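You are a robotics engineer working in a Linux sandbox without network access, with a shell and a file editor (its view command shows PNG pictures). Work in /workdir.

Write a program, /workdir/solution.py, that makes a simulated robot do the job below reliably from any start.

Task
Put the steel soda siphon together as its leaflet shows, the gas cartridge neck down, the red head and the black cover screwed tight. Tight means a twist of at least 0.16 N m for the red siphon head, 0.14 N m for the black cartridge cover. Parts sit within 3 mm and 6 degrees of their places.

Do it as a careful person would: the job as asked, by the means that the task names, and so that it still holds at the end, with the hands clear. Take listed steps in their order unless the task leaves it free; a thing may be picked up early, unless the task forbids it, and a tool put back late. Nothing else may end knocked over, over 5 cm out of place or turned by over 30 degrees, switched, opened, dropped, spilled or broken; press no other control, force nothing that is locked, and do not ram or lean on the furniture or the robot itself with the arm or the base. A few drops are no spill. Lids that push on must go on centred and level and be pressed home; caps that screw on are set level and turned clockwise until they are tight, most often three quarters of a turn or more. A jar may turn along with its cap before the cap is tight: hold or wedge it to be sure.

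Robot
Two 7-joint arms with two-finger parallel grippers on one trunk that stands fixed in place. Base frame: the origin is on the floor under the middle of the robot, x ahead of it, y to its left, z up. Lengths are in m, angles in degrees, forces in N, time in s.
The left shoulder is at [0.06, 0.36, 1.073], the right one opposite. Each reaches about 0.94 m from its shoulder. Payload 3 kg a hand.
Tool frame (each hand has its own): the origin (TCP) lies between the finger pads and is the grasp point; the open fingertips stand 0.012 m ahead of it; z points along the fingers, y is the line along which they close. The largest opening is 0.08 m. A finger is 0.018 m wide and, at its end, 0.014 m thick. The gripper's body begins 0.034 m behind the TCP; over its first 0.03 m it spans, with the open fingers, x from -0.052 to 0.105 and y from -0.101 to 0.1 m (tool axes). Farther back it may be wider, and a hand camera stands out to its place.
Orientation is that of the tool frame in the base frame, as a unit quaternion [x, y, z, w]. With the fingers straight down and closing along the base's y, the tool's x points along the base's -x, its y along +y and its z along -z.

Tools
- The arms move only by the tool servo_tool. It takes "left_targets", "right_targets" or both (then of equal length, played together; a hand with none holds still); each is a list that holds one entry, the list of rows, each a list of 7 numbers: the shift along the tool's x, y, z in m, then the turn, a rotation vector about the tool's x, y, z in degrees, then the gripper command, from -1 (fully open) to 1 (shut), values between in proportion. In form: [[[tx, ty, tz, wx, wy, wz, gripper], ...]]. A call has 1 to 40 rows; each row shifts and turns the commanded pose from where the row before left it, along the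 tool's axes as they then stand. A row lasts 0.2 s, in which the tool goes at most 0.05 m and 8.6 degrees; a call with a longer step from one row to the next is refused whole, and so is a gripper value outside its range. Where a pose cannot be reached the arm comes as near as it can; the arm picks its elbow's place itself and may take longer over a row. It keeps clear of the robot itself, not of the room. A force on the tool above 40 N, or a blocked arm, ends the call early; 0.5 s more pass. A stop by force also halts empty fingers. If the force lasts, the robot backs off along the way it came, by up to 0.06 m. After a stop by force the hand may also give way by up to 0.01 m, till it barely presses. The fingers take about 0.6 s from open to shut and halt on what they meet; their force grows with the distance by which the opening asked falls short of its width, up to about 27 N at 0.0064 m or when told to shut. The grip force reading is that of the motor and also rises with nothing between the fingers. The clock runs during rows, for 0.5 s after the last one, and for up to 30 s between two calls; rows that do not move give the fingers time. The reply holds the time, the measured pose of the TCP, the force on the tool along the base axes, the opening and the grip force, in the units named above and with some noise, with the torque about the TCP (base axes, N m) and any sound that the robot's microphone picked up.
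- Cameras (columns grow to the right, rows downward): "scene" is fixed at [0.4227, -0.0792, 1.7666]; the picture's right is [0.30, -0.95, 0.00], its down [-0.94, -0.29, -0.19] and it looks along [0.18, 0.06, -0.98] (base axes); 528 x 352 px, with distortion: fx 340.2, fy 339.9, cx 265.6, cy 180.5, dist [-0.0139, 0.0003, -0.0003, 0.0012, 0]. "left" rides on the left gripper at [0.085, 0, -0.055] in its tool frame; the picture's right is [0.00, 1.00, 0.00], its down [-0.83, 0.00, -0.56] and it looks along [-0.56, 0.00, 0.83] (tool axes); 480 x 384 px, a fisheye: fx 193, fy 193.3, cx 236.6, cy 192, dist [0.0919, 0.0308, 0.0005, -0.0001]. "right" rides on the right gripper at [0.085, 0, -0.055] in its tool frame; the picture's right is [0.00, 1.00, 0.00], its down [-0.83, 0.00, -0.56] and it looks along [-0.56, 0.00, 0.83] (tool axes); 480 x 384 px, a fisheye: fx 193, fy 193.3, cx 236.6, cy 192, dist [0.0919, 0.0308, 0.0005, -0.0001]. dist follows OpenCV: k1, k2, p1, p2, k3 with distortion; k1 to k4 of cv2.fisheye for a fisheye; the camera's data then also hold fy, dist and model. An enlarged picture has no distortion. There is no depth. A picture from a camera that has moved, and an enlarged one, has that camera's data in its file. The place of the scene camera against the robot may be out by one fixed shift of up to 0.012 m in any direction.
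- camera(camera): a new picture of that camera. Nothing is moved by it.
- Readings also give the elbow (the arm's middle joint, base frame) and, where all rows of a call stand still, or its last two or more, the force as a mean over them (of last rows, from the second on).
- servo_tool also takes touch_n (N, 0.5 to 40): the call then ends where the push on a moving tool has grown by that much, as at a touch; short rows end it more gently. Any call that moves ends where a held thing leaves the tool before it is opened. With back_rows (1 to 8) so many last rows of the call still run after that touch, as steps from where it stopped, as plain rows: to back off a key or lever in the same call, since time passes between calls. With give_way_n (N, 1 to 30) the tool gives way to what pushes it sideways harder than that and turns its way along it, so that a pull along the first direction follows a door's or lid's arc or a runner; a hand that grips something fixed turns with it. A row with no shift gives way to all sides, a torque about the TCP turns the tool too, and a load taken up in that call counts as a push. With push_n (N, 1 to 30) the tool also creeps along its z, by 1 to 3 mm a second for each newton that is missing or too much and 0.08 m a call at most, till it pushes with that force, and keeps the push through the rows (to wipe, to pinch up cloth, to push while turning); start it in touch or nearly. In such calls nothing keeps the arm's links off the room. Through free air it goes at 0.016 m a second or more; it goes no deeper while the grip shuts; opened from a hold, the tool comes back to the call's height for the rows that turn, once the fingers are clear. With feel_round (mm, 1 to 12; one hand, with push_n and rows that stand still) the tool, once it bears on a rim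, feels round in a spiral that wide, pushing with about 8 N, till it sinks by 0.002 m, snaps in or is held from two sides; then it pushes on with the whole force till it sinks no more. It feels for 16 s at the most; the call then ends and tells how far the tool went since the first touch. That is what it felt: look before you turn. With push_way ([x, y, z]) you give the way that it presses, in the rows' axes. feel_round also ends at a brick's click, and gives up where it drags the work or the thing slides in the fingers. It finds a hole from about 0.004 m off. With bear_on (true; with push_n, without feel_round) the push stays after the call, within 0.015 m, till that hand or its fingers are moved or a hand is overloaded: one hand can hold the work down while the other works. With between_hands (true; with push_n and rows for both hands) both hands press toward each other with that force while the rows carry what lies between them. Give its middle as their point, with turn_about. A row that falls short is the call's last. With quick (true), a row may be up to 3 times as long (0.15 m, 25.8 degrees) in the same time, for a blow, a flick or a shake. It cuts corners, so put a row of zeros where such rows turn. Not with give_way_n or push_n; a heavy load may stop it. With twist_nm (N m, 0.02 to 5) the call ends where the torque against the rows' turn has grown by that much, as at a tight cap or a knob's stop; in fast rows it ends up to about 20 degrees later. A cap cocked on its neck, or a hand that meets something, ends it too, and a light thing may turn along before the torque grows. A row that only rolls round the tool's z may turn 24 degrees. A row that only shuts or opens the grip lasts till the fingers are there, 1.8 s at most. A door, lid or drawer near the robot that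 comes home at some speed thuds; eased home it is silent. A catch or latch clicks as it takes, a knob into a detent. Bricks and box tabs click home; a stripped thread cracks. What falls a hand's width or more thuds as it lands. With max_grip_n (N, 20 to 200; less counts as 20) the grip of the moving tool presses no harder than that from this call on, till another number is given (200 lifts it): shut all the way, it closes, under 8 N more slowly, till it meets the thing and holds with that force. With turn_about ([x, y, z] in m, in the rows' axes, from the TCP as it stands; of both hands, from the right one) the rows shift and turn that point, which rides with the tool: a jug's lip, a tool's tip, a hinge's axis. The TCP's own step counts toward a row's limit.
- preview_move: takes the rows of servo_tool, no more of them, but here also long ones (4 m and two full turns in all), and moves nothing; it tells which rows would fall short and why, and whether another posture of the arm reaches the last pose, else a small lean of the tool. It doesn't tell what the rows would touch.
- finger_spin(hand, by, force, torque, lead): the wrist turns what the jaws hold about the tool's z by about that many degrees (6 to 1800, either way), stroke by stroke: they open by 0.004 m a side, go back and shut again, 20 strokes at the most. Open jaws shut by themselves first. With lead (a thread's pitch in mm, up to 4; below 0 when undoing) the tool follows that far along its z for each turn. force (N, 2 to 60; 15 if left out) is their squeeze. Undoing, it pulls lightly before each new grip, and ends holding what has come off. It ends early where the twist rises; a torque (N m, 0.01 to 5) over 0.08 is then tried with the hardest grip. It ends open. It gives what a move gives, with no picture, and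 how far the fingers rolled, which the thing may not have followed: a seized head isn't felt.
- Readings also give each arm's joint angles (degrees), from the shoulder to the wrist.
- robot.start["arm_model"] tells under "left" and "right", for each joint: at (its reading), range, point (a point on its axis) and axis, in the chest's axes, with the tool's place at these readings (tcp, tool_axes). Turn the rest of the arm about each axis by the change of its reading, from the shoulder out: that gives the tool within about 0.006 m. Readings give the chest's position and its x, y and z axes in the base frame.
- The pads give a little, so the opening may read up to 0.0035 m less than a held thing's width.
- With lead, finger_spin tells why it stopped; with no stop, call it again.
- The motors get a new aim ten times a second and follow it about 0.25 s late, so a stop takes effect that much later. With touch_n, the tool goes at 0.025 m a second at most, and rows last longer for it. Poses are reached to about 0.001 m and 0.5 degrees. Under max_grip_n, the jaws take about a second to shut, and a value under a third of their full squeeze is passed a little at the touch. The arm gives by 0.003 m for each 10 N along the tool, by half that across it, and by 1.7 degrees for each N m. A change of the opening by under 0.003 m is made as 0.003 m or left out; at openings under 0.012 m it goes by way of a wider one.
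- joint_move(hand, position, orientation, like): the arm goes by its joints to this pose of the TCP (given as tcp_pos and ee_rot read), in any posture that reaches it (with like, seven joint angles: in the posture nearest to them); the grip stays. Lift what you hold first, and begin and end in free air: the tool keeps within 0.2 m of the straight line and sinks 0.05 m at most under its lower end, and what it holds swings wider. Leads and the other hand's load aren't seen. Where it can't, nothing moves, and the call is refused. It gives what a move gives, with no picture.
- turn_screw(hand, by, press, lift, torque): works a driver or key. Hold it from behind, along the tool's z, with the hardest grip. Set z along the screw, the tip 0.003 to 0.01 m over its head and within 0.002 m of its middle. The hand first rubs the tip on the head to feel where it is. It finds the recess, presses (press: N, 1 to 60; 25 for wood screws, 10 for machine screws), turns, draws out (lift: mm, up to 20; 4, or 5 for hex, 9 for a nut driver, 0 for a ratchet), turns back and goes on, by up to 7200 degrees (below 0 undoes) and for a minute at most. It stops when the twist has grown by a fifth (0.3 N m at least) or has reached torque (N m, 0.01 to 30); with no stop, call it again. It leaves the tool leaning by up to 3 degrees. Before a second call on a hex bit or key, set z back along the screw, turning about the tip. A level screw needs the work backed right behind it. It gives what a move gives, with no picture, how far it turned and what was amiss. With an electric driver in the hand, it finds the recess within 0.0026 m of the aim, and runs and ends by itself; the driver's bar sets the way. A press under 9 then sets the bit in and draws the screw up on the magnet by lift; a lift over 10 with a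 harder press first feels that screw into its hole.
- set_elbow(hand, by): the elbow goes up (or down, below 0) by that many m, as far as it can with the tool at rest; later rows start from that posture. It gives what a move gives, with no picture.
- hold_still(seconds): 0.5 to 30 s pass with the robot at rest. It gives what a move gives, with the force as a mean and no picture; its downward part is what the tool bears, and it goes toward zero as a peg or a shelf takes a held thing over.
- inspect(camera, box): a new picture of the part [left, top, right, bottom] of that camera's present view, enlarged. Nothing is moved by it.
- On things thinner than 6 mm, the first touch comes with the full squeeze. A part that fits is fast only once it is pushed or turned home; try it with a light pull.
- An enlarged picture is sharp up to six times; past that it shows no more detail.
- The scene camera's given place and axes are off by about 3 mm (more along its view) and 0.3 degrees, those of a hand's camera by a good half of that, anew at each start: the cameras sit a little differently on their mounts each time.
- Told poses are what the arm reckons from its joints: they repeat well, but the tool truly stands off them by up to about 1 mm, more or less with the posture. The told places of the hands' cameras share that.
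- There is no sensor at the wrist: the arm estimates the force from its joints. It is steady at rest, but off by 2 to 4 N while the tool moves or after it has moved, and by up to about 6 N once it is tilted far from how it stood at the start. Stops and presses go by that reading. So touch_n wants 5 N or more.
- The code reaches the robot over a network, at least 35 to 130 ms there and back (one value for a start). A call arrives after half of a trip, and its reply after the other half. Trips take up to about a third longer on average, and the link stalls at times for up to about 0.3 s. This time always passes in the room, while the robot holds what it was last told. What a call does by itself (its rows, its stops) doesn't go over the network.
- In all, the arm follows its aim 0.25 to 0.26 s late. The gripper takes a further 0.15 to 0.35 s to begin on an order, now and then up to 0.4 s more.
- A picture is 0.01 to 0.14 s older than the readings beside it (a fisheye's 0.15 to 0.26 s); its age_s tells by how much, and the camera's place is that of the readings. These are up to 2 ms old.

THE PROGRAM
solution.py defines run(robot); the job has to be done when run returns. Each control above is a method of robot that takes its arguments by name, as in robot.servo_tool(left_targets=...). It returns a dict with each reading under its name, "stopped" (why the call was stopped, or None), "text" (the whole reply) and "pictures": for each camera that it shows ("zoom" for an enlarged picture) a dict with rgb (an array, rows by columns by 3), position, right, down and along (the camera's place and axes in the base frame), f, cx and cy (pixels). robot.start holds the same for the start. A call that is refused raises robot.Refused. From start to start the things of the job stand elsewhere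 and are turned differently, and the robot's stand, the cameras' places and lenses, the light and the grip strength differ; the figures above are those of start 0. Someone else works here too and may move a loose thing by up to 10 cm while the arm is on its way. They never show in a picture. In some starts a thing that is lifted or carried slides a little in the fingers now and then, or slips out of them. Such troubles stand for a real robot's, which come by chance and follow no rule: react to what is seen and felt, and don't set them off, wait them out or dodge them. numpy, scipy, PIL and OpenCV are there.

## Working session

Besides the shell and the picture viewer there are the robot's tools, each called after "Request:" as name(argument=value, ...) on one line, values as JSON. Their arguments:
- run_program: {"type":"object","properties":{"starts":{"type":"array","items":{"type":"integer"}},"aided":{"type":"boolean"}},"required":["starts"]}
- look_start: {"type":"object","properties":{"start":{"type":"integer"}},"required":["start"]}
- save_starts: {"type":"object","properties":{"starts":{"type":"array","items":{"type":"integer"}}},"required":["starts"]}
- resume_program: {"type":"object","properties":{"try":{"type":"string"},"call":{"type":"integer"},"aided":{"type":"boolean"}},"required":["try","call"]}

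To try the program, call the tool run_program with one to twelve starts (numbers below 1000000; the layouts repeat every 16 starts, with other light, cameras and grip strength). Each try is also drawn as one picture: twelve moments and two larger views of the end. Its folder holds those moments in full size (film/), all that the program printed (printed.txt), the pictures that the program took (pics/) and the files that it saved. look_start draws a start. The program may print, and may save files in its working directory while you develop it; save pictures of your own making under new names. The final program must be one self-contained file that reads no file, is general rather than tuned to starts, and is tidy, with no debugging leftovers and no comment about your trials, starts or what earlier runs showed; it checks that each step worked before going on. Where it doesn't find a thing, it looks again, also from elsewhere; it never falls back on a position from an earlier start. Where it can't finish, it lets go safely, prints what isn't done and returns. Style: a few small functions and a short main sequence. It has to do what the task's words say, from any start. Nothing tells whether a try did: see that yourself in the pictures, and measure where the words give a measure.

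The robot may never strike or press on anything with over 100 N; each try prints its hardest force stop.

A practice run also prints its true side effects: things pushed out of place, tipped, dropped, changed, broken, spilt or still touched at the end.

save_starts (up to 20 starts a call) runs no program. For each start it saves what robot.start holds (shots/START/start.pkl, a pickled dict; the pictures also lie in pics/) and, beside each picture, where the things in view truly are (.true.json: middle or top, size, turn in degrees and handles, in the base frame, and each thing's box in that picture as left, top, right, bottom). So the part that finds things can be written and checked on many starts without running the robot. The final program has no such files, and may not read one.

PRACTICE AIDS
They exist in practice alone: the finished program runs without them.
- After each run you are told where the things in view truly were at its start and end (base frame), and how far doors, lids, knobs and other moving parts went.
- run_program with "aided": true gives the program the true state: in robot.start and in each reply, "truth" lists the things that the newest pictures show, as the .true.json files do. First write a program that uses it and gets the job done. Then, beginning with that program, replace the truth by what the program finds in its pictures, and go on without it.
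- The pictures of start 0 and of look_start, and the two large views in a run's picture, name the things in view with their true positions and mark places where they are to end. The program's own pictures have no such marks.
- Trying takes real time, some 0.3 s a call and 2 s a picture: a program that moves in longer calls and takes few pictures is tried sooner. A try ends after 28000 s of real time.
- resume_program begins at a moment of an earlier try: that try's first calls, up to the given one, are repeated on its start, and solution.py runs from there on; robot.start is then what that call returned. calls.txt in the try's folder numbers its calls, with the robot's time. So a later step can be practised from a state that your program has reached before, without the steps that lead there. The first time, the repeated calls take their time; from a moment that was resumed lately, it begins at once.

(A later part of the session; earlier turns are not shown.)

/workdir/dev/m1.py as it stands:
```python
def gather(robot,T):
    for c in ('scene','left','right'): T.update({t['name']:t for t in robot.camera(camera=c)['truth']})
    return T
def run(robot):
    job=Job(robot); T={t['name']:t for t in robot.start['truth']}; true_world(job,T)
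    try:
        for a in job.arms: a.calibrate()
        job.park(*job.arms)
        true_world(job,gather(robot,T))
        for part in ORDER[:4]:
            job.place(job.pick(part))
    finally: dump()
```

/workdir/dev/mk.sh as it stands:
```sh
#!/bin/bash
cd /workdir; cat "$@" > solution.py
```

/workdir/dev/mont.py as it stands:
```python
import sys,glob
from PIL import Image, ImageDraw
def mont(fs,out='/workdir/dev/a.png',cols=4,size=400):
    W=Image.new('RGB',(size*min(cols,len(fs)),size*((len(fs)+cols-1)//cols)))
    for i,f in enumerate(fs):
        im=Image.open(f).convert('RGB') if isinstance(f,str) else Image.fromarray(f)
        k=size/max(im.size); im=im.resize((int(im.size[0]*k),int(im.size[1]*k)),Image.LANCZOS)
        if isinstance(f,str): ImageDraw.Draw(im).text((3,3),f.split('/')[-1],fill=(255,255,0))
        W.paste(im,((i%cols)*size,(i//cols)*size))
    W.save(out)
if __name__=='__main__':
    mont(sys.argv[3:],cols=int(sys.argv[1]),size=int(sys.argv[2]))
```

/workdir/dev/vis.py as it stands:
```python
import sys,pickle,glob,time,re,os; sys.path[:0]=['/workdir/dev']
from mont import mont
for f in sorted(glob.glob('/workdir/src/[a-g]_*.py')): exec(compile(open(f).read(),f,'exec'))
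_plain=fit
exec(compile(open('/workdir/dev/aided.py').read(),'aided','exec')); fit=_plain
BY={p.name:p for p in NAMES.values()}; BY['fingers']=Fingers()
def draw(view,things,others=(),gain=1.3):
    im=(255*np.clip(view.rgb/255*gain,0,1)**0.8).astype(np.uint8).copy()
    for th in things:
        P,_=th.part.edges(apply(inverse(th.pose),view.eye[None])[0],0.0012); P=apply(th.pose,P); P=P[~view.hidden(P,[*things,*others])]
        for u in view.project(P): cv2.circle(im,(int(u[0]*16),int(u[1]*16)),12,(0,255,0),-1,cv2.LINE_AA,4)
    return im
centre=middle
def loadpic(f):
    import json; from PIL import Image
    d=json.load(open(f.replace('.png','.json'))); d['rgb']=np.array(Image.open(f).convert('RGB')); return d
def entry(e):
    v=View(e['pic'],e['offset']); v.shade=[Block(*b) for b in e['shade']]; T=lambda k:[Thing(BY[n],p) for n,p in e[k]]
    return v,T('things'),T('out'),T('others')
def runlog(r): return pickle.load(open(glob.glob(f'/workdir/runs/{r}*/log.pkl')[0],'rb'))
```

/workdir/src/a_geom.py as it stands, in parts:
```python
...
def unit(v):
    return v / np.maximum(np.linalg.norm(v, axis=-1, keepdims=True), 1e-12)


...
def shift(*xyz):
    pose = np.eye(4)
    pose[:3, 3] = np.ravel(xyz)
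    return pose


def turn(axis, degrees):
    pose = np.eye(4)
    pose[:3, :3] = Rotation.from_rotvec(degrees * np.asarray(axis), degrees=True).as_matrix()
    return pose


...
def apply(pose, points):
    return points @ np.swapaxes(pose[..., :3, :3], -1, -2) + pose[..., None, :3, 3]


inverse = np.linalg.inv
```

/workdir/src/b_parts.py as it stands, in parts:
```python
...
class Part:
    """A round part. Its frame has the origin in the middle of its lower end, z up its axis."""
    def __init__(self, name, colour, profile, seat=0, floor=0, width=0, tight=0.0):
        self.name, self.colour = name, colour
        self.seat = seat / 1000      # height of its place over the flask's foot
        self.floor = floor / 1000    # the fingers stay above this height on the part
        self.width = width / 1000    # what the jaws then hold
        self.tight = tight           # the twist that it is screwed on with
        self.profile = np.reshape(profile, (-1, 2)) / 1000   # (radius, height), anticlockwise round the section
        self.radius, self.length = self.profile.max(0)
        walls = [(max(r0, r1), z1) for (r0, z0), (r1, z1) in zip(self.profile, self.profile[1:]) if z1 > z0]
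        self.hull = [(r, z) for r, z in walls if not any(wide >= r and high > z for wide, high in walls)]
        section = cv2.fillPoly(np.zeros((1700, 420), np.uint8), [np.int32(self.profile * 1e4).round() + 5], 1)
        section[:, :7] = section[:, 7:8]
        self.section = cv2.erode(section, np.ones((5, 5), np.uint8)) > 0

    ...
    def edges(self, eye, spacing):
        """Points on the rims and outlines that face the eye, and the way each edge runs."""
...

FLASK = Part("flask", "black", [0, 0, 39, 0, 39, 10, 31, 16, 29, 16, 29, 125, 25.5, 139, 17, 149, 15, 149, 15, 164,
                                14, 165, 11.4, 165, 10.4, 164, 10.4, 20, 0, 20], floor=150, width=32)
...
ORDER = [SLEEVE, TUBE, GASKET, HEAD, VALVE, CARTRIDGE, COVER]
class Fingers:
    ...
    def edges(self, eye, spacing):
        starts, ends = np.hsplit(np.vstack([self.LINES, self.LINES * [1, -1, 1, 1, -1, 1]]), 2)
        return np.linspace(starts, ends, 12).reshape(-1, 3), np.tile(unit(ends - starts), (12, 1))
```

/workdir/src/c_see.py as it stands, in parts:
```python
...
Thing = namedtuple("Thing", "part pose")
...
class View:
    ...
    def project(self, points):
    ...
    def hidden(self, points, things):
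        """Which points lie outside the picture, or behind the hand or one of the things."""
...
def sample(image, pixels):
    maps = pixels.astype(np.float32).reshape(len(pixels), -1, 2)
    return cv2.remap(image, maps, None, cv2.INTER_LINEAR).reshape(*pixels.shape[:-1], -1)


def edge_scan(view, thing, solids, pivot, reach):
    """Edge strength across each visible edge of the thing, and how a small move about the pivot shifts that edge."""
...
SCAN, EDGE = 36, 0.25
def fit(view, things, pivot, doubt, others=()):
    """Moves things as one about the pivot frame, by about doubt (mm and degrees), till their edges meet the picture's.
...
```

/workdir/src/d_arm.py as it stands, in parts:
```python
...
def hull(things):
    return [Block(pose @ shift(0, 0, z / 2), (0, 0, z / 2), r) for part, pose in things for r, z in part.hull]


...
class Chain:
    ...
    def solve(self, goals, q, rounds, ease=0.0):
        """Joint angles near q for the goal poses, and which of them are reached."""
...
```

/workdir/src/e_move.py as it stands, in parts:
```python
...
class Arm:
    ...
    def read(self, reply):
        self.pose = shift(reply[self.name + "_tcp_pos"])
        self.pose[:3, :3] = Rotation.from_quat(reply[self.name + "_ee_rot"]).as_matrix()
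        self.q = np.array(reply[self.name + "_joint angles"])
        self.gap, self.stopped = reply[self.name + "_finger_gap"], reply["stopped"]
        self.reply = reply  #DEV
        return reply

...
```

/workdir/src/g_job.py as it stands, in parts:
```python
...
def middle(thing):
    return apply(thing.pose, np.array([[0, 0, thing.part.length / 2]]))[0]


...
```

View /workdir/dev/a.png

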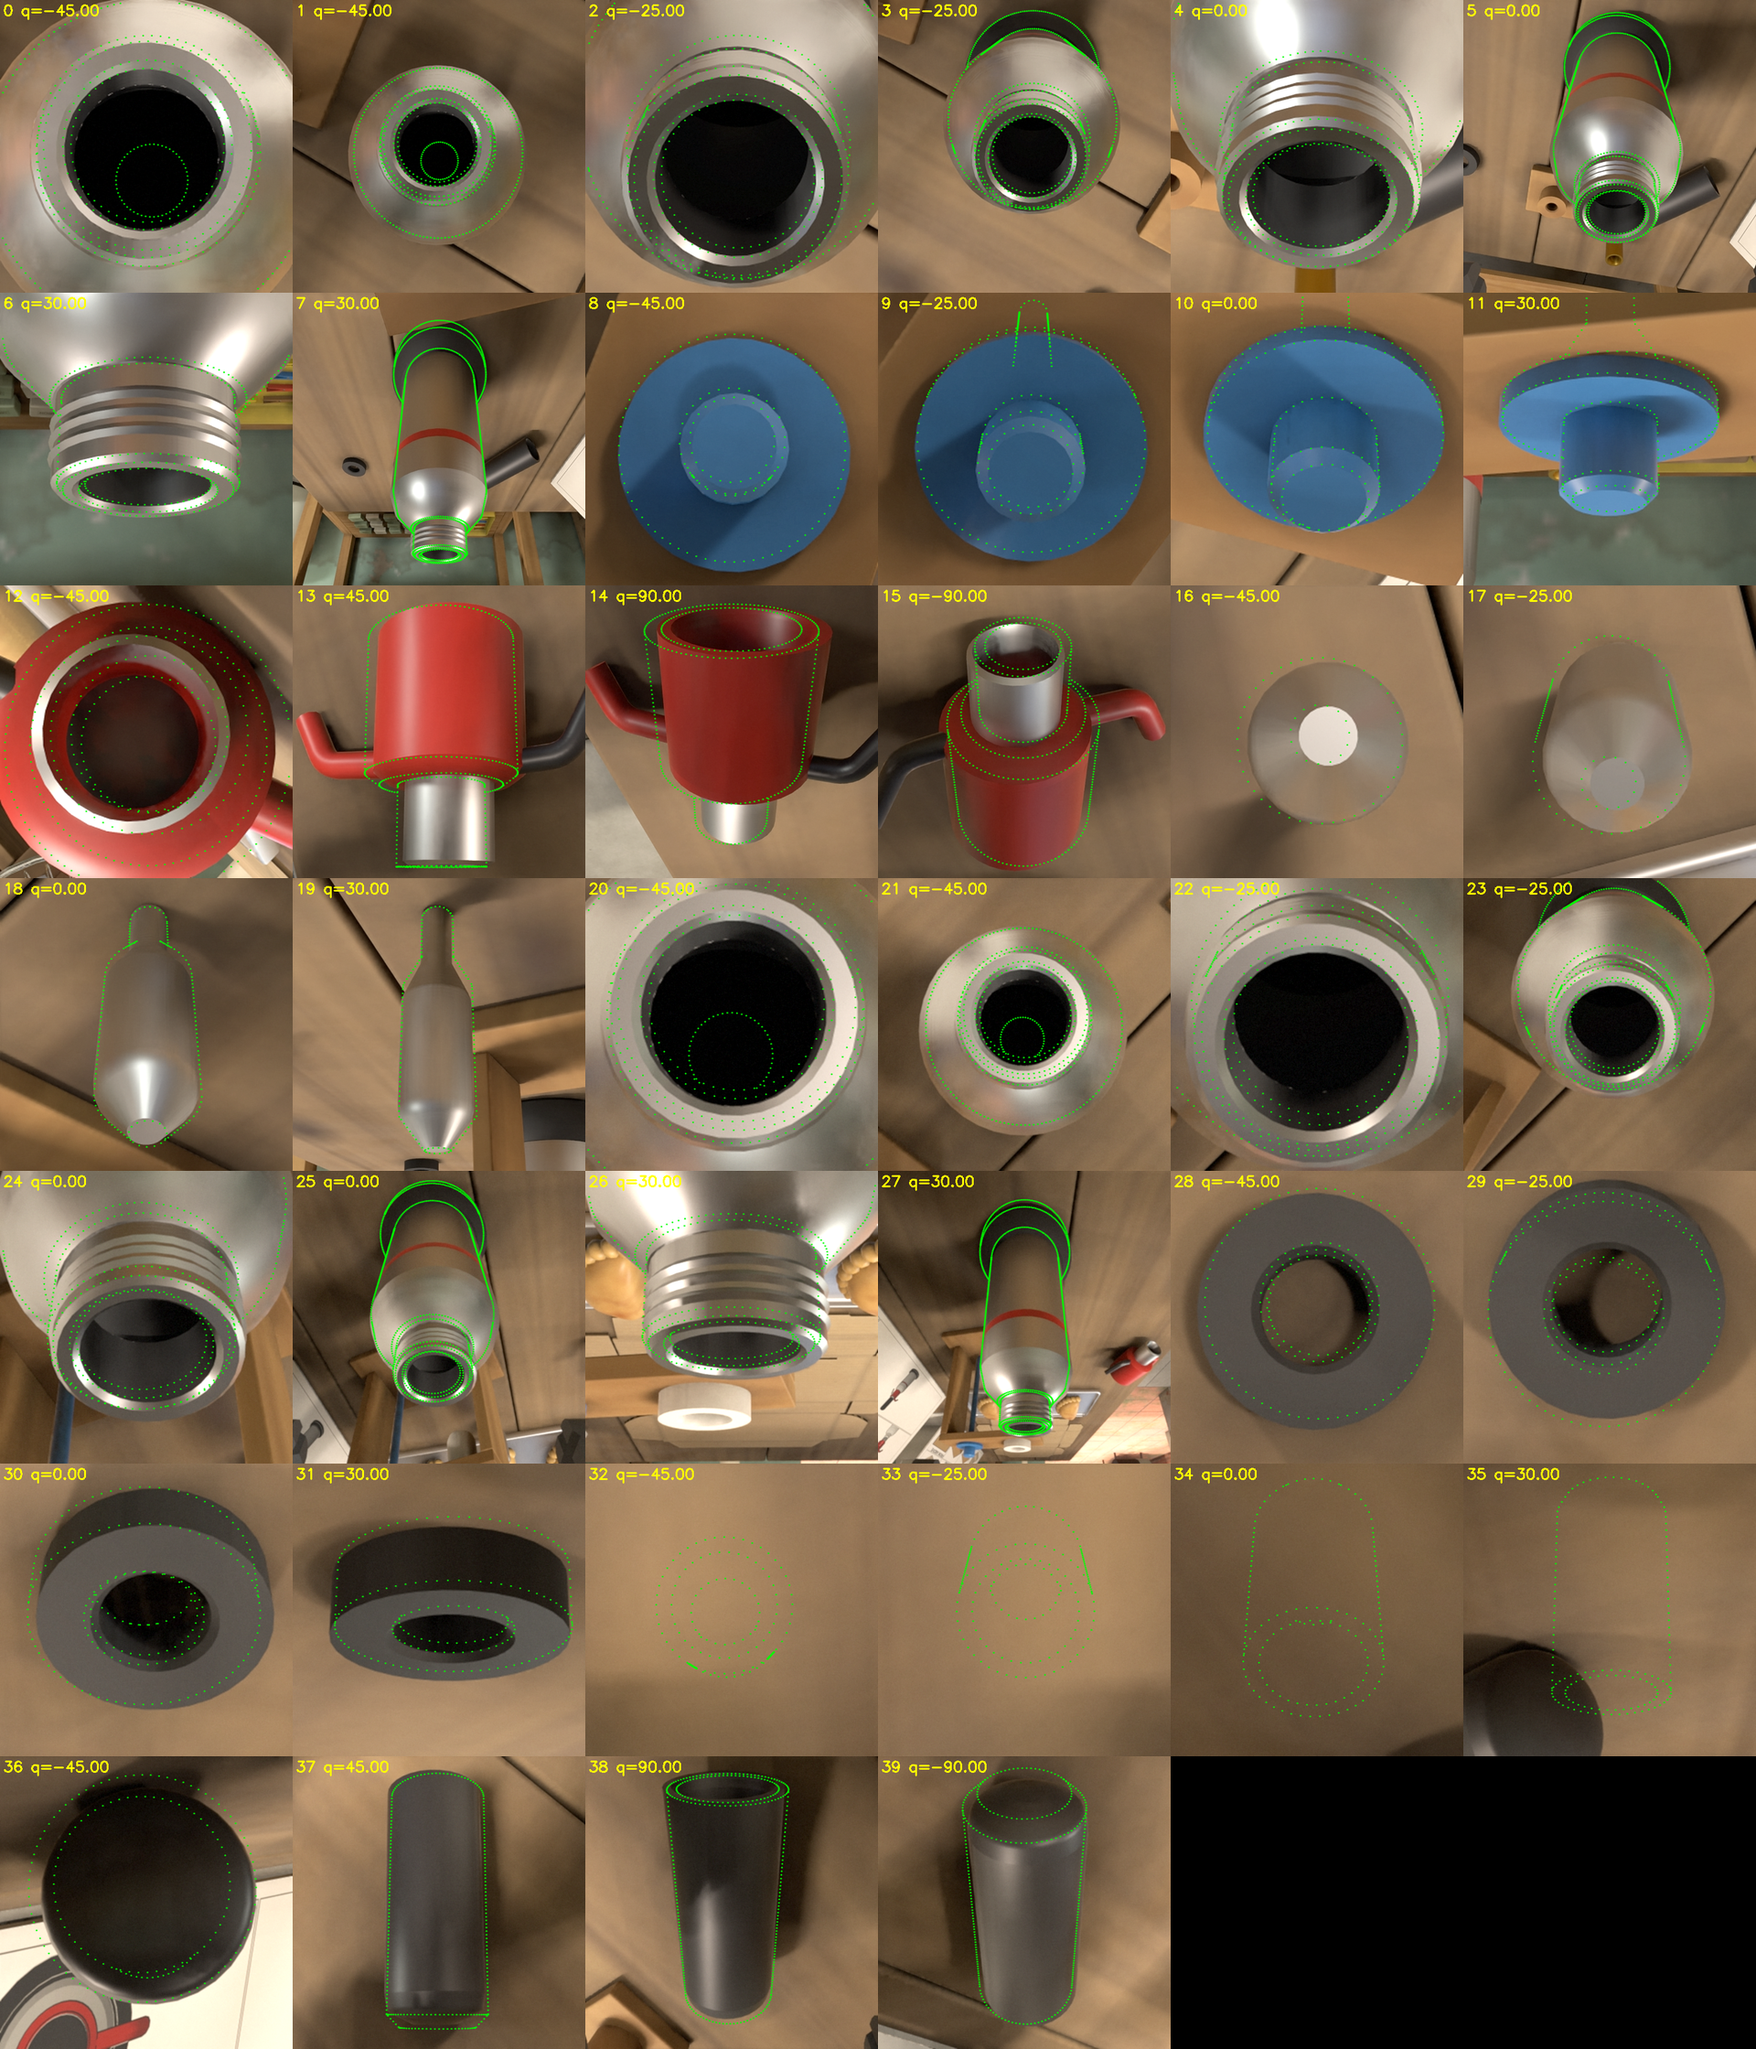

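```bash
cd /workdir/dev; cat > t8.py <<'E'
from vis import *
def side(v,th,z0,half,n=640):
    o=apply(th.pose,np.array([[0,0,z0]]))[0]; a=th.pose[:3,2]; u=unit(np.cross(o-v.eye,a)); s=np.linspace(-half,half,n); U,V=np.meshgrid(s,-s)
    im=sample(v.rgb,v.project(o+U[...,None]*u+V[...,None]*a)); im=(255*np.clip(im/255*1.3,0,1)**0.7).astype(np.uint8); ov=im.copy()
    st=0.002 if half<0.03 else 0.005
    for k in range(-int(half/st),int(half/st)+1):
        x=int(round((k*st+half)/2/half*(n-1))); c=(255,255,0) if k==0 else (0,255,255) if k%(5 if st==0.002 else 2)==0 else (0,160,0)
        cv2.line(ov,(x,0),(x,n),c,1); cv2.line(ov,(0,x),(n,x),c,1)
    im=cv2.addWeighted(im,0.75,ov,0.25,0); cv2.putText(im,f'z0={z0*1000:.0f} grid {st*1000:.0f}',(5,25),0,0.8,(255,255,0),2); return im
if __name__=='__main__':
  L=runlog('014'); ims=[]
  for i,z0,half in ((6,0.155,0.022),(27,0.13,0.045),(7,0.03,0.06),(19,0.03,0.04),(37,0.07,0.02),(13,0.04,0.034)):
    v,th,_,_=entry(L[i]); 
    if i in(19,37,13): th,q=fit(v,th,shift(middle(th[0])),(1.5,1.5,.5,.01,.01,3))
    ims.append(side(v,th[0],z0,half))
  mont(ims,cols=3,size=640)
E
python3 t8.py
```

```text
(no output)
```

View /workdir/dev/a.png

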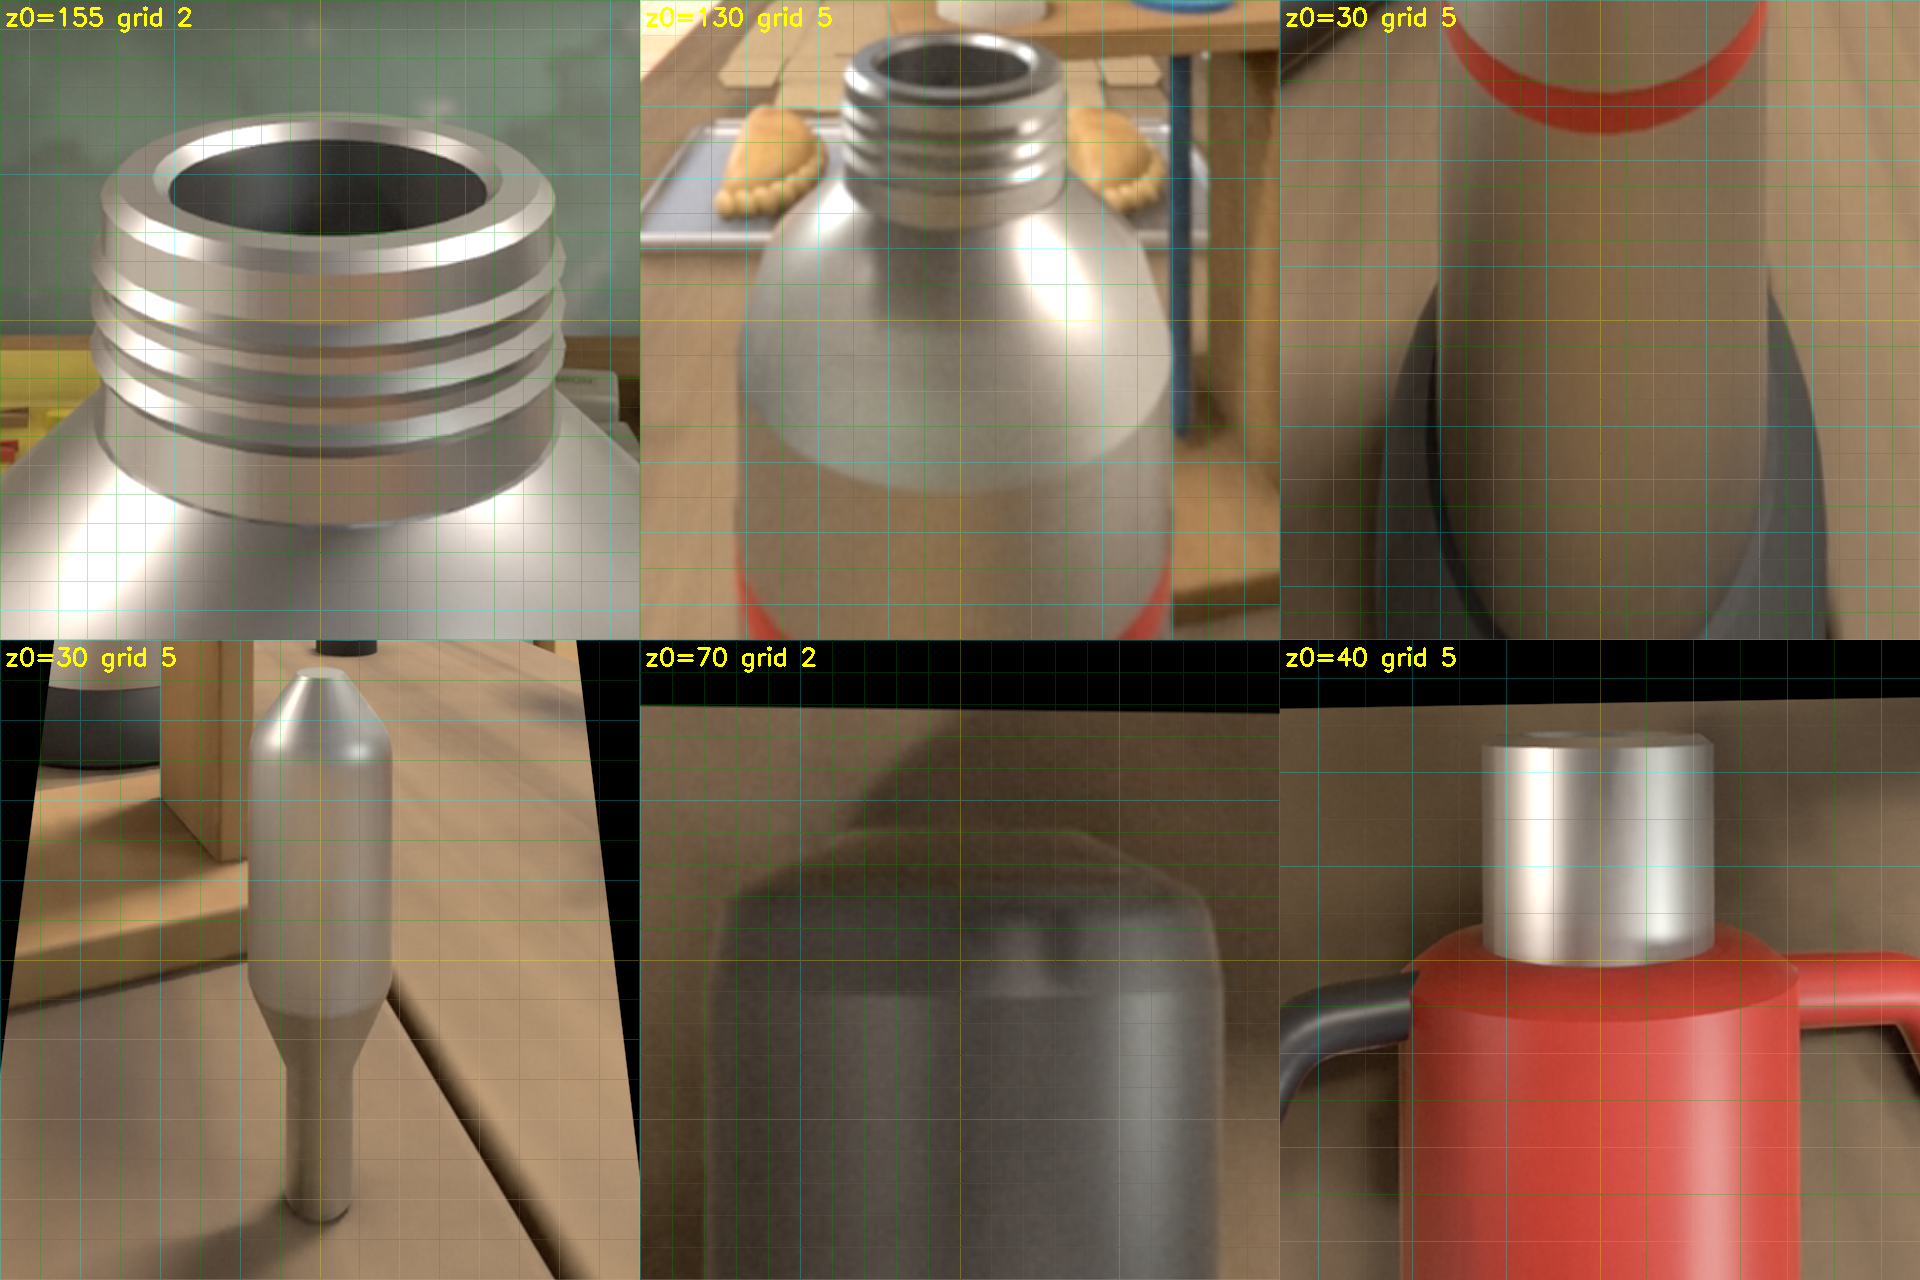

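```bash
cd /workdir/dev; cat > refine.py <<'E'
from vis import *
def refine(name,prof,entries,rounds=8,show=True,sig=0.8):
    prof=np.array(prof,float).reshape(-1,2); L=prof[:,1].max()
    keys=sorted({(c,v) for c in (0,1) for v in prof[:,c] if v!=0 and not (c==1 and v==L)}); val=np.array([k[1] for k in keys])
    M=np.array([[[ (c,p[c])==k for k in keys] for c in (0,1)] for p in prof],float)  # vertex,coord,param
    cur=lambda: prof+M@(val-val0); val0=val.copy()
    data=[]
    for v,pose,oth,doubt in entries: data.append([v,pose,pose,oth,doubt])
    for it in range(rounds):
        P=cur(); part=Part(name,'',P); n=len(keys); H=np.eye(n)/sig**2; g=-(val-val0)/sig**2; qs=[]; offs=[]
        for d in data:
            v,pose0,pose,oth,doubt=d; th=Thing(part,pose)
            if it<2: (th,),q=fit(v,[Thing(part,pose0)],pose0@shift(0,0,L/2000),doubt,oth); d[2]=pose=th.pose
            piv=pose@shift(0,0,L/2000); e,s=edge_scan(v,th,[th,*oth],piv,0)
            pts,_=part.edges(apply(inverse(pose),v.eye[None])[0],0.0012); pts=pts[~v.hidden(apply(pose,pts),[th,*oth])]*1000
            o=np.arange(-SCAN,SCAN+1.); blur=[4,4,3,3,2,2,1.5,1.5,1.5,1.5,1.5,1.5][it]; k=e*np.exp(-.5*(o/blur)**2); m=k.sum(1); res=(k@o)/(m+1e-9); w=np.minimum(m,1)/(4*blur**2)*min(1,150/len(m)); qs.append(np.minimum(m,1).mean())
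            rz=np.c_[np.hypot(pts[:,0],pts[:,1]),pts[:,2]]; A=P; B=np.roll(P,-1,0)-P
            t=np.clip(((rz[:,None]-A)*B).sum(2)/((B*B).sum(1)+1e-9),0,1); dist=np.linalg.norm(A+t[...,None]*B-rz[:,None],axis=2); j=dist.argmin(1); t=t[np.arange(len(j)),j]
            W=M[j]*(1-t)[:,None,None]+M[(j+1)%len(P)]*t[:,None,None]
            Jr=(s[:,0]*pts[:,0]+s[:,1]*pts[:,1])/(rz[:,0]+1e-9)/1000; J=W[:,0]*Jr[:,None]+W[:,1]*s[:,2:3]/1000
            sd=np.array(doubt)*np.repeat([.001,np.pi/180],3); K=s*sd
            c=inverse(pose0@shift(0,0,L/2000))@piv; now=np.r_[c[:3,3],Rotation.from_matrix(c[:3,:3]).as_rotvec()]/sd; offs.append(c[:3,3]*1000)
            Kk=np.linalg.inv(K.T@(K*w[:,None])+np.eye(6)); JK=J.T@(K*w[:,None]); gk=K.T@(w*res)-now
            H+=J.T@(J*w[:,None])-JK@Kk@JK.T; g+=J.T@(w*res)-JK@Kk@gk; d[5:]=[(Kk,JK,gk,sd,piv)]
        dv=np.linalg.solve(H,g); val=val+dv
        for d in data:
            Kk,JK,gk,sd,piv=d[5]; st=Kk@(gk-JK.T@dv)*sd; d[2]=piv@shift(st[:3])@turn(st[3:],180/np.pi)@shift(0,0,-L/2000)
    sdv=np.sqrt(np.diag(np.linalg.inv(H)))
    print(name,'q',np.round(qs,2)[:14]); print('  ',', '.join(f'{x:.1f}'.replace('.0','') for x in cur().ravel())); print('   weak:',[('rz'[k[0]],k[1]) for k,s_ in zip(keys,sdv) if s_>0.35],'mean off',np.mean(offs,0),'sd',np.std(offs,0))
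    return [draw(d[0],[Thing(Part(name,'',cur()),d[2])],d[3]) for d in data]
if __name__=='__main__':
    L=runlog('014'); ims=[]
    def E(idx,doubt,extra=()): return [(entry(L[i])[0],entry(L[i])[1][0].pose,list(extra),doubt) for i in idx]
    up=(1,1,0.7,.01,.01,.01); ly=(0.7,1.5,1.5,3,.01,.01)
    o=refine('flask',[0,0,39.5,0,39.5,10,31,16,30,16,30,89,30.3,89,30.3,93,30,93,30,125,26,138,16.5,148,15.5,148,15.5,163.7,14.3,165,12,165,10.8,163.8,10.8,20,0,20],E([*range(8),*range(20,28)],up)); ims+=[o[i] for i in (0,4,5,6,13,15)]
    ims+=refine('tube',[0,0,3.4,0,3.4,113,6.6,119,6.6,125,14.5,125,14.5,128,6.3,128,6.3,137.5,5,139,0,139],E(range(8,12),up))[2:]
    ims+=refine('head',[18,0,21,0,21,38,17,42,12,42,12,63,11,64,9.5,64,9.5,40,0,40,0,34,16.5,34,16.5,1.5],E(range(12,16),ly))
    ims+=refine('cart',[0,0,3.3,0,4.2,1,4.2,17,9,27,9,56,3.2,66,0,66],E(range(16,20),up))[2:]
    ims+=refine('gask',[7.8,0,14.5,0,14.5,8,7.8,8,6.7,7,6.7,1],E(range(28,32),up))[1:3]
    ims+=refine('cover',[13.5,0,16,0,16,68,15,74,8,78,0,78,0,73,12.5,73,12.5,1],E(range(37,40),ly))[1:]
    mont(ims,cols=6,size=330)
E
python3 refine.py
```

```text
Traceback (most recent call last):
  File "/workdir/dev/refine.py", line 35, in <module>
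    o=refine('flask',[0,0,39.5,0,39.5,10,31,16,30,16,30,89,30.3,89,30.3,93,30,93,30,125,26,138,16.5,148,15.5,148,15.5,163.7,14.3,165,12,165,10.8,163.8,10.8,20,0,20],E([*range(8),*range(20,28)],up)); ims+=[o[i] for i in (0,4,5,6,13,15)]
  File "/workdir/dev/refine.py", line 12, in refine
    v,pose0,pose,oth,doubt=d; th=Thing(part,pose)
    ^^^^^^^^^^^^^^^^^^^^^^
ValueError: too many values to unpack (expected 5)
```

View /workdir/dev/a.png

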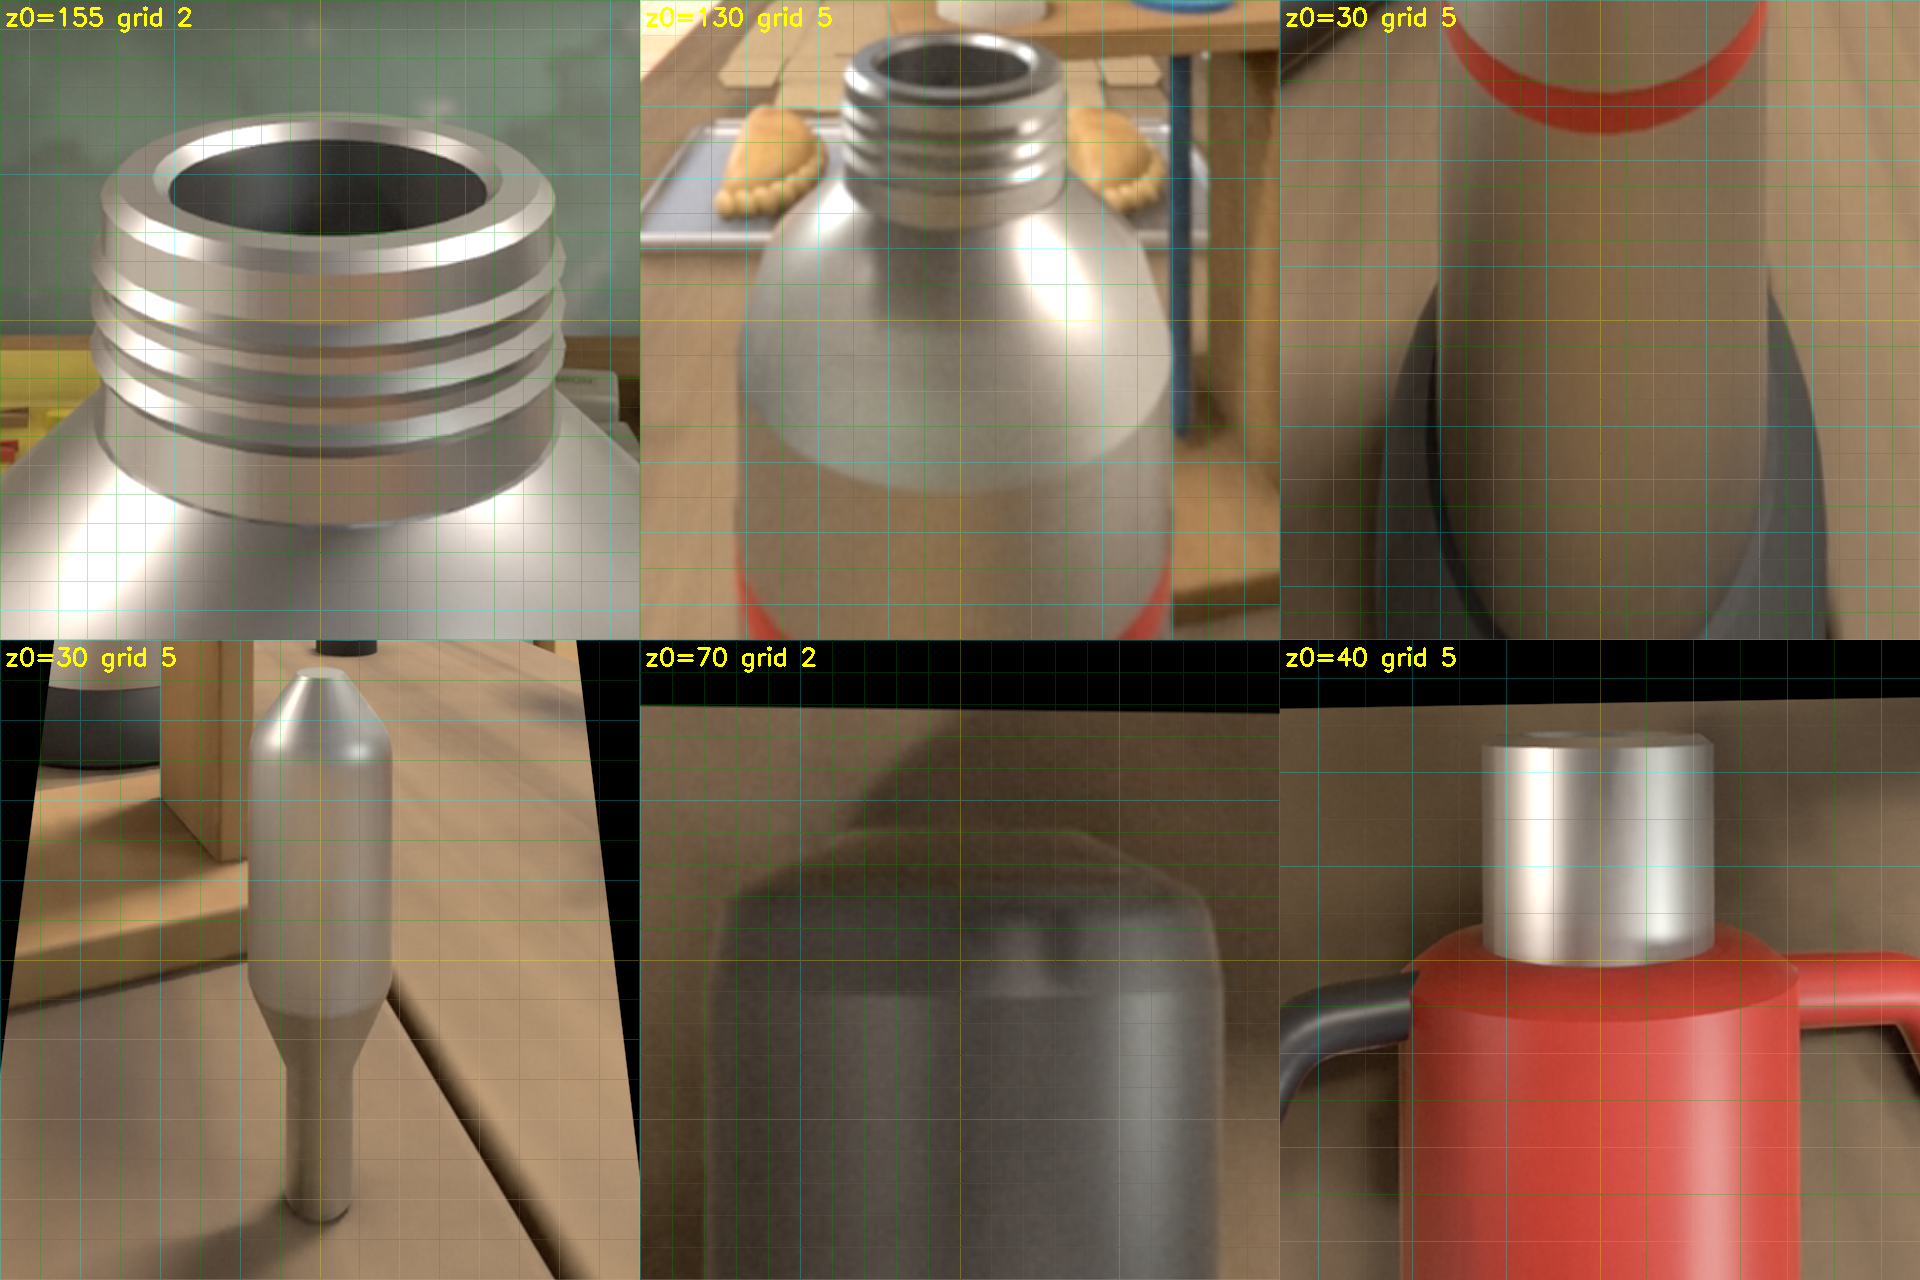

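```bash
cd /workdir/dev; sed -i 's/v,pose0,pose,oth,doubt=d;/v,pose0,pose,oth,doubt=d[:5];/' refine.py; python3 refine.py
```

```text
flask q [0.68 0.71 0.61 0.66 0.61 0.53 0.66 0.5  0.63 0.69 0.59 0.68 0.6  0.53]
   0, 0, 39.9, 0, 39.9, 10.1, 31, 16.1, 30.2, 16.1, 30.2, 88.9, 30.3, 88.9, 30.3, 92.7, 30.2, 92.7, 30.2, 126.9, 26, 138.7, 16.4, 148.6, 15.5, 148.6, 15.5, 164, 14.5, 165, 12, 165, 10.9, 163.9, 10.9, 20, 0, 20
   weak: [('r', np.float64(31.0)), ('z', np.float64(10.0)), ('z', np.float64(16.0)), ('z', np.float64(20.0)), ('z', np.float64(89.0)), ('z', np.float64(93.0))] mean off [-0.65  0.67  0.28] sd [0.16 0.94 0.52]
tube q [0.83 0.58 0.73 0.79]
   0, 0, 3.3, 0, 3.3, 113.1, 6.6, 119, 6.6, 125, 14.8, 125, 14.8, 128, 6.5, 128, 6.5, 137.5, 5, 139, 0, 139
   weak: [('r', np.float64(6.6)), ('z', np.float64(113.0)), ('z', np.float64(119.0))] mean off [-0.42 -0.48  0.18] sd [0.23 0.17 0.18]
head q [0.47 0.7  0.64 0.62]
   17.6, 0, 21, 0, 21, 38.9, 17.4, 41.9, 12.3, 41.9, 12.3, 63, 10.9, 64, 9.6, 64, 9.6, 40.6, 0, 40.6, 0, 34, 16.2, 34, 16.2, 1.4
   weak: [('r', np.float64(11.0)), ('z', np.float64(34.0)), ('z', np.float64(40.0))] mean off [ 0.82 -2.32 -0.42] sd [0.33 0.27 0.19]
cart q [0.7  0.53 0.49 0.79]
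   0, 0, 2.9, 0, 4.1, 1.1, 4.1, 17, 8.9, 28.1, 8.9, 57, 3, 66, 0, 66
   weak: [('r', np.float64(3.3))] mean off [-0.62  0.34 -0.22] sd [0.26 0.15 0.22]
gask q [0.83 0.76 0.82 0.88]
   8.1, 0, 14.8, 0, 14.8, 8, 8.1, 8, 7, 7, 7, 1.1
   weak: [] mean off [-0.24  1.39  0.3 ] sd [0.16 0.18 0.2 ]
cover q [0.7  0.74 0.72]
   13.8, 0, 16, 0, 16, 68.1, 14.9, 73.6, 7.7, 78, 0, 78, 0, 73, 12.2, 73, 12.2, 1.3
   weak: [('z', np.float64(68.0)), ('z', np.float64(73.0))] mean off [ 0.33  0.78 -1.04] sd [0.12 0.15 0.16]
```

View /workdir/dev/a.png

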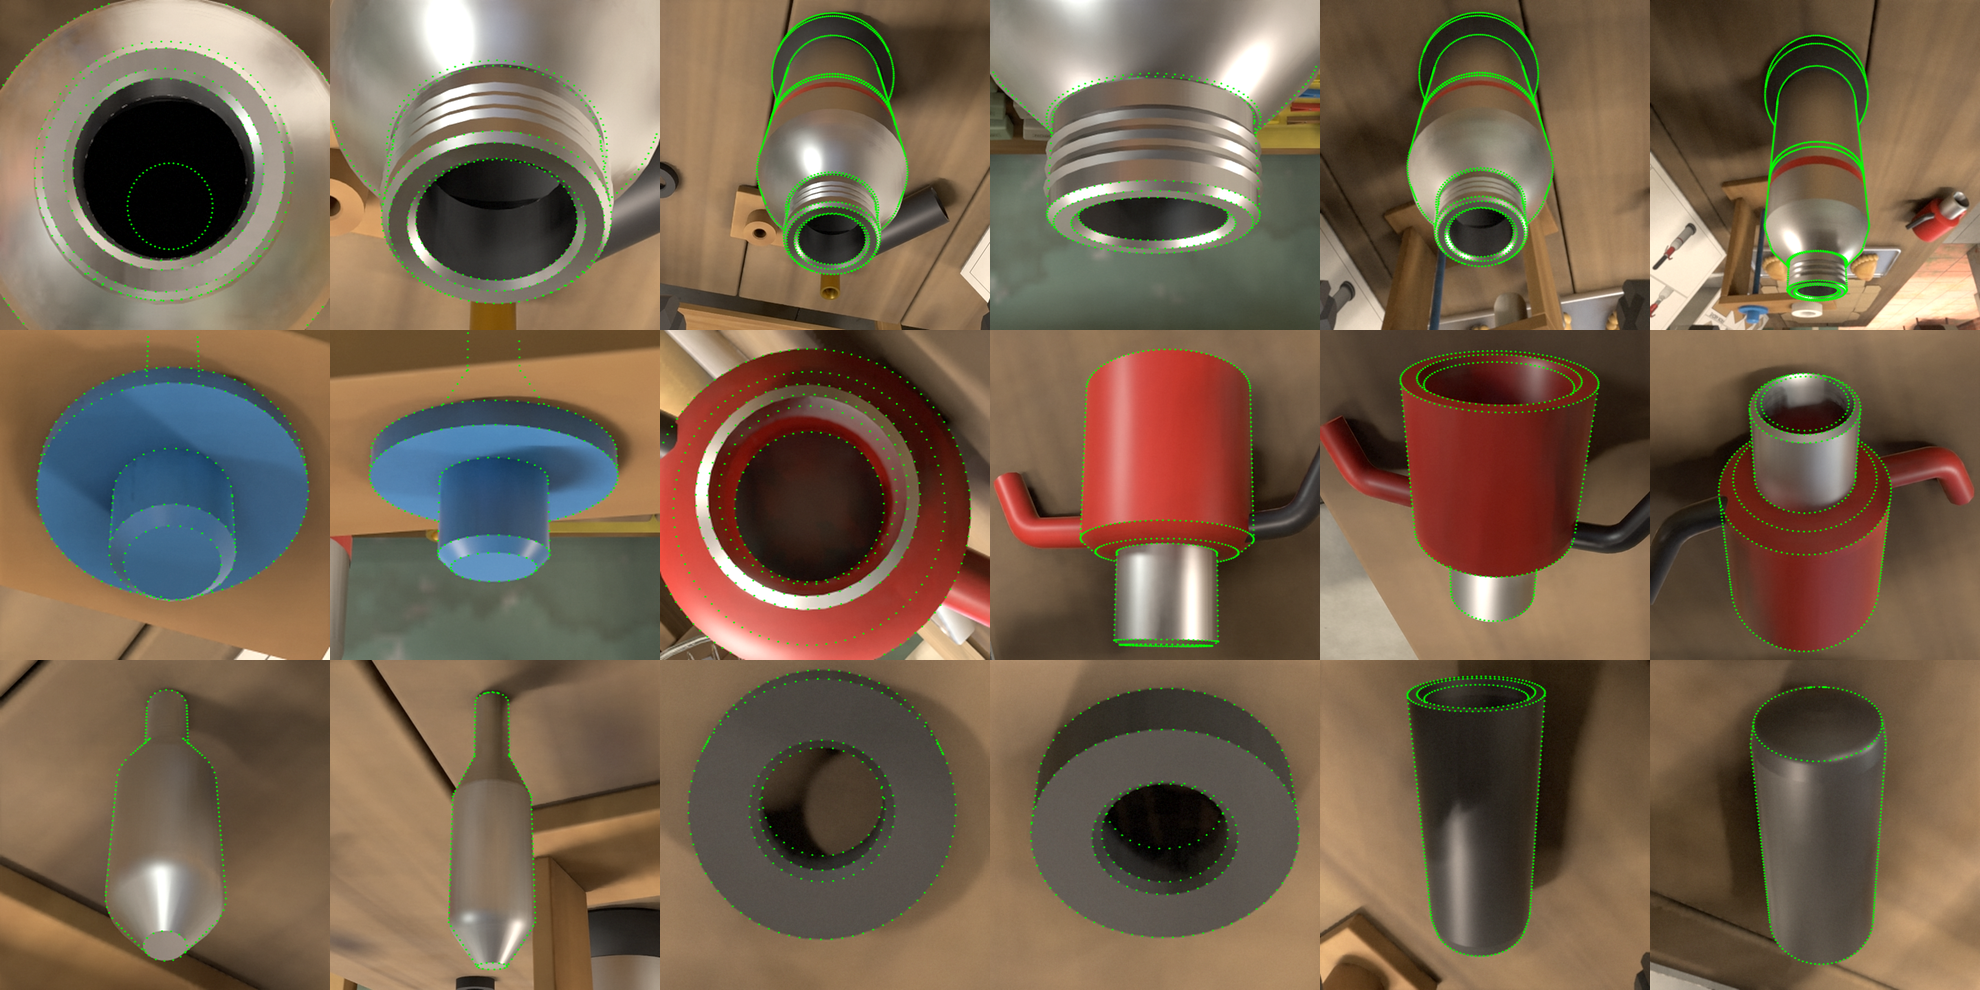

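```bash
cd /workdir/dev; cat > t9.py <<'E'
from refine import *
L=runlog('014')
E=lambda L,idx,doubt,k=1:[(entry(L[i])[0],entry(L[i])[k][0].pose,[],doubt) for i in idx]
up=(1,1,0.7,.01,.01,.01)
refine('flask',[0,0,39.9,0,39.9,10,31,16,30.2,16,30.2,98,30.4,98,30.4,102,30.2,102,30.2,127,26,138.7,16.4,148.6,15.5,148.6,15.5,164,14.5,165,12,165,10.9,163.9,10.9,20,0,20],E(L,[*range(8),*range(20,28)],up),rounds=12,sig=2)
refine('sleeve',[7,0,8.6,0,10,3,10,40,14.8,40,14.8,48,8.5,48,7,46],E(runlog('013'),[2,3,5],(.7,.7,.7,.5,.5,.01),1),rounds=12)
E
python3 t9.py
```

```text
flask q [0.68 0.71 0.75 0.74 0.76 0.71 0.79 0.73 0.66 0.71 0.71 0.75 0.77 0.7 ]
   0, 0, 39.9, 0, 39.9, 10.3, 31, 16.7, 30.2, 16.7, 30.2, 99.4, 30.2, 99.4, 30.2, 105.2, 30.2, 105.2, 30.2, 127.4, 26.6, 138.9, 16, 148.9, 15.5, 148.9, 15.5, 164, 14.5, 165, 12, 165, 10.9, 163.9, 10.9, 20.1, 0, 20.1
   weak: [('r', np.float64(31.0)), ('z', np.float64(10.0)), ('z', np.float64(16.0)), ('z', np.float64(20.0))] mean off [-0.65  0.68  0.27] sd [0.16 0.95 0.52]
sleeve q [0.7 0.9 0.9]
   7.3, 0, 8.8, 0, 10.4, 4.1, 10.4, 40, 14.7, 40, 14.7, 48, 8.9, 48, 7.3, 45.9
   weak: [('z', np.float64(46.0))] mean off [ 0.58 -0.18 -0.2 ] sd [0.15 0.25 0.46]
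```

```bash
cd /workdir; python3 - <<'E'
s=open('src/b_parts.py').read()
a=s.index('FLASK = Part'); b=s.index('ORDER =')
s=s[:a]+'''FLASK = Part("flask", "black", [0, 0, 40, 0, 40, 10, 30.2, 17, 30.2, 99.4, 30.3, 99.4, 30.3, 105.2, 30.2, 105.2,
                                30.2, 127.4, 26.6, 139, 15.5, 149, 15.5, 164, 14.5, 165, 12, 165, 10.9, 164, 10.9, 0],
             floor=150, width=31)
SLEEVE = Part("white sleeve", "white", [7.3, 0, 8.8, 0, 10.4, 4, 10.4, 40, 14.8, 40, 14.8, 48, 8.9, 48, 7.3, 46],
              seat=125, floor=41.5, width=29.5)
TUBE = Part("blue riser tube", "blue", [0, 0, 3.4, 0, 3.4, 113, 6.6, 119, 6.6, 125, 14.8, 125, 14.8, 128, 6.5, 128,
                                        6.5, 137.5, 5, 139, 0, 139], seat=48, floor=129.5, width=13)
GASKET = Part("gasket", "black", [8.1, 0, 14.8, 0, 14.8, 8, 8.1, 8, 7, 7, 7, 1], seat=176, floor=1.5, width=29.5)
HEAD = Part("red head", "red", [17.6, 0, 21, 0, 21, 39, 17.4, 42, 12.3, 42, 12.3, 63, 11, 64, 9.6, 64, 9.6, 38, 0, 38,
                                0, 34, 16.2, 34, 16.2, 1.4], seat=150, floor=44.5, width=24.5, tight=0.16)
HEAD.hull.append((0.05, 0.039))   # the spout and the lever
VALVE = Part("brass valve", "brass", [0, 0, 7.5, 0, 8.7, 2, 8.7, 32, 6.6, 32, 4.7, 26, 4.7, 18, 0, 18],
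             seat=192, floor=24, width=17.5)
CARTRIDGE = Part("gas cartridge", "steel", [0, 0, 3, 0, 4.1, 1, 4.1, 17, 8.9, 28, 8.9, 57, 3, 66, 0, 66],
                 seat=210, floor=38, width=18)
COVER = Part("black cover", "black", [13.8, 0, 16, 0, 16, 68, 15, 73.6, 7.7, 78, 0, 78, 0, 73, 12.6, 73, 12.6, 1.3],
             seat=202, floor=48, width=32, tight=0.14)
'''+s[b:]
s=s.replace("15.5, 164, 14.5, 165, 12, 165, 10.9, 164, 10.9, 0],","15.5, 164, 14.5, 165, 12, 165, 10.9, 164, 10.9, 1],")
s=s.replace('''FLASK = Part("flask", "black", [0, 0, 40, 0,''','''FLASK = Part("flask", "black", [40, 0,''')
s=s.replace("zip(self.profile, self.profile[1:]) if z1 > z0]","zip(self.profile, self.profile[1:]) if z1 > z0]")
open('src/b_parts.py','w').write(s)
E
dev/mk.sh src/[a-g]_*.py dev/aided.py dev/m1.py; cd dev; python3 -c "
from vis import *
for p in [FLASK]+ORDER: print(p.name,np.array(p.hull).ravel()*1000)"
```

```text
flask [ 40.   17.   30.3 105.2  30.2 139.   26.6 149.   15.5 165. ]
white sleeve [14.8 48. ]
blue riser tube [ 14.8 128.    6.5 139. ]
gasket [14.8  8. ]
red head [21.  42.  12.3 64.  50.  39. ]
brass valve [ 8.7 32. ]
gas cartridge [ 8.9 66. ]
black cover [16.  73.6 15.  78. ]
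```

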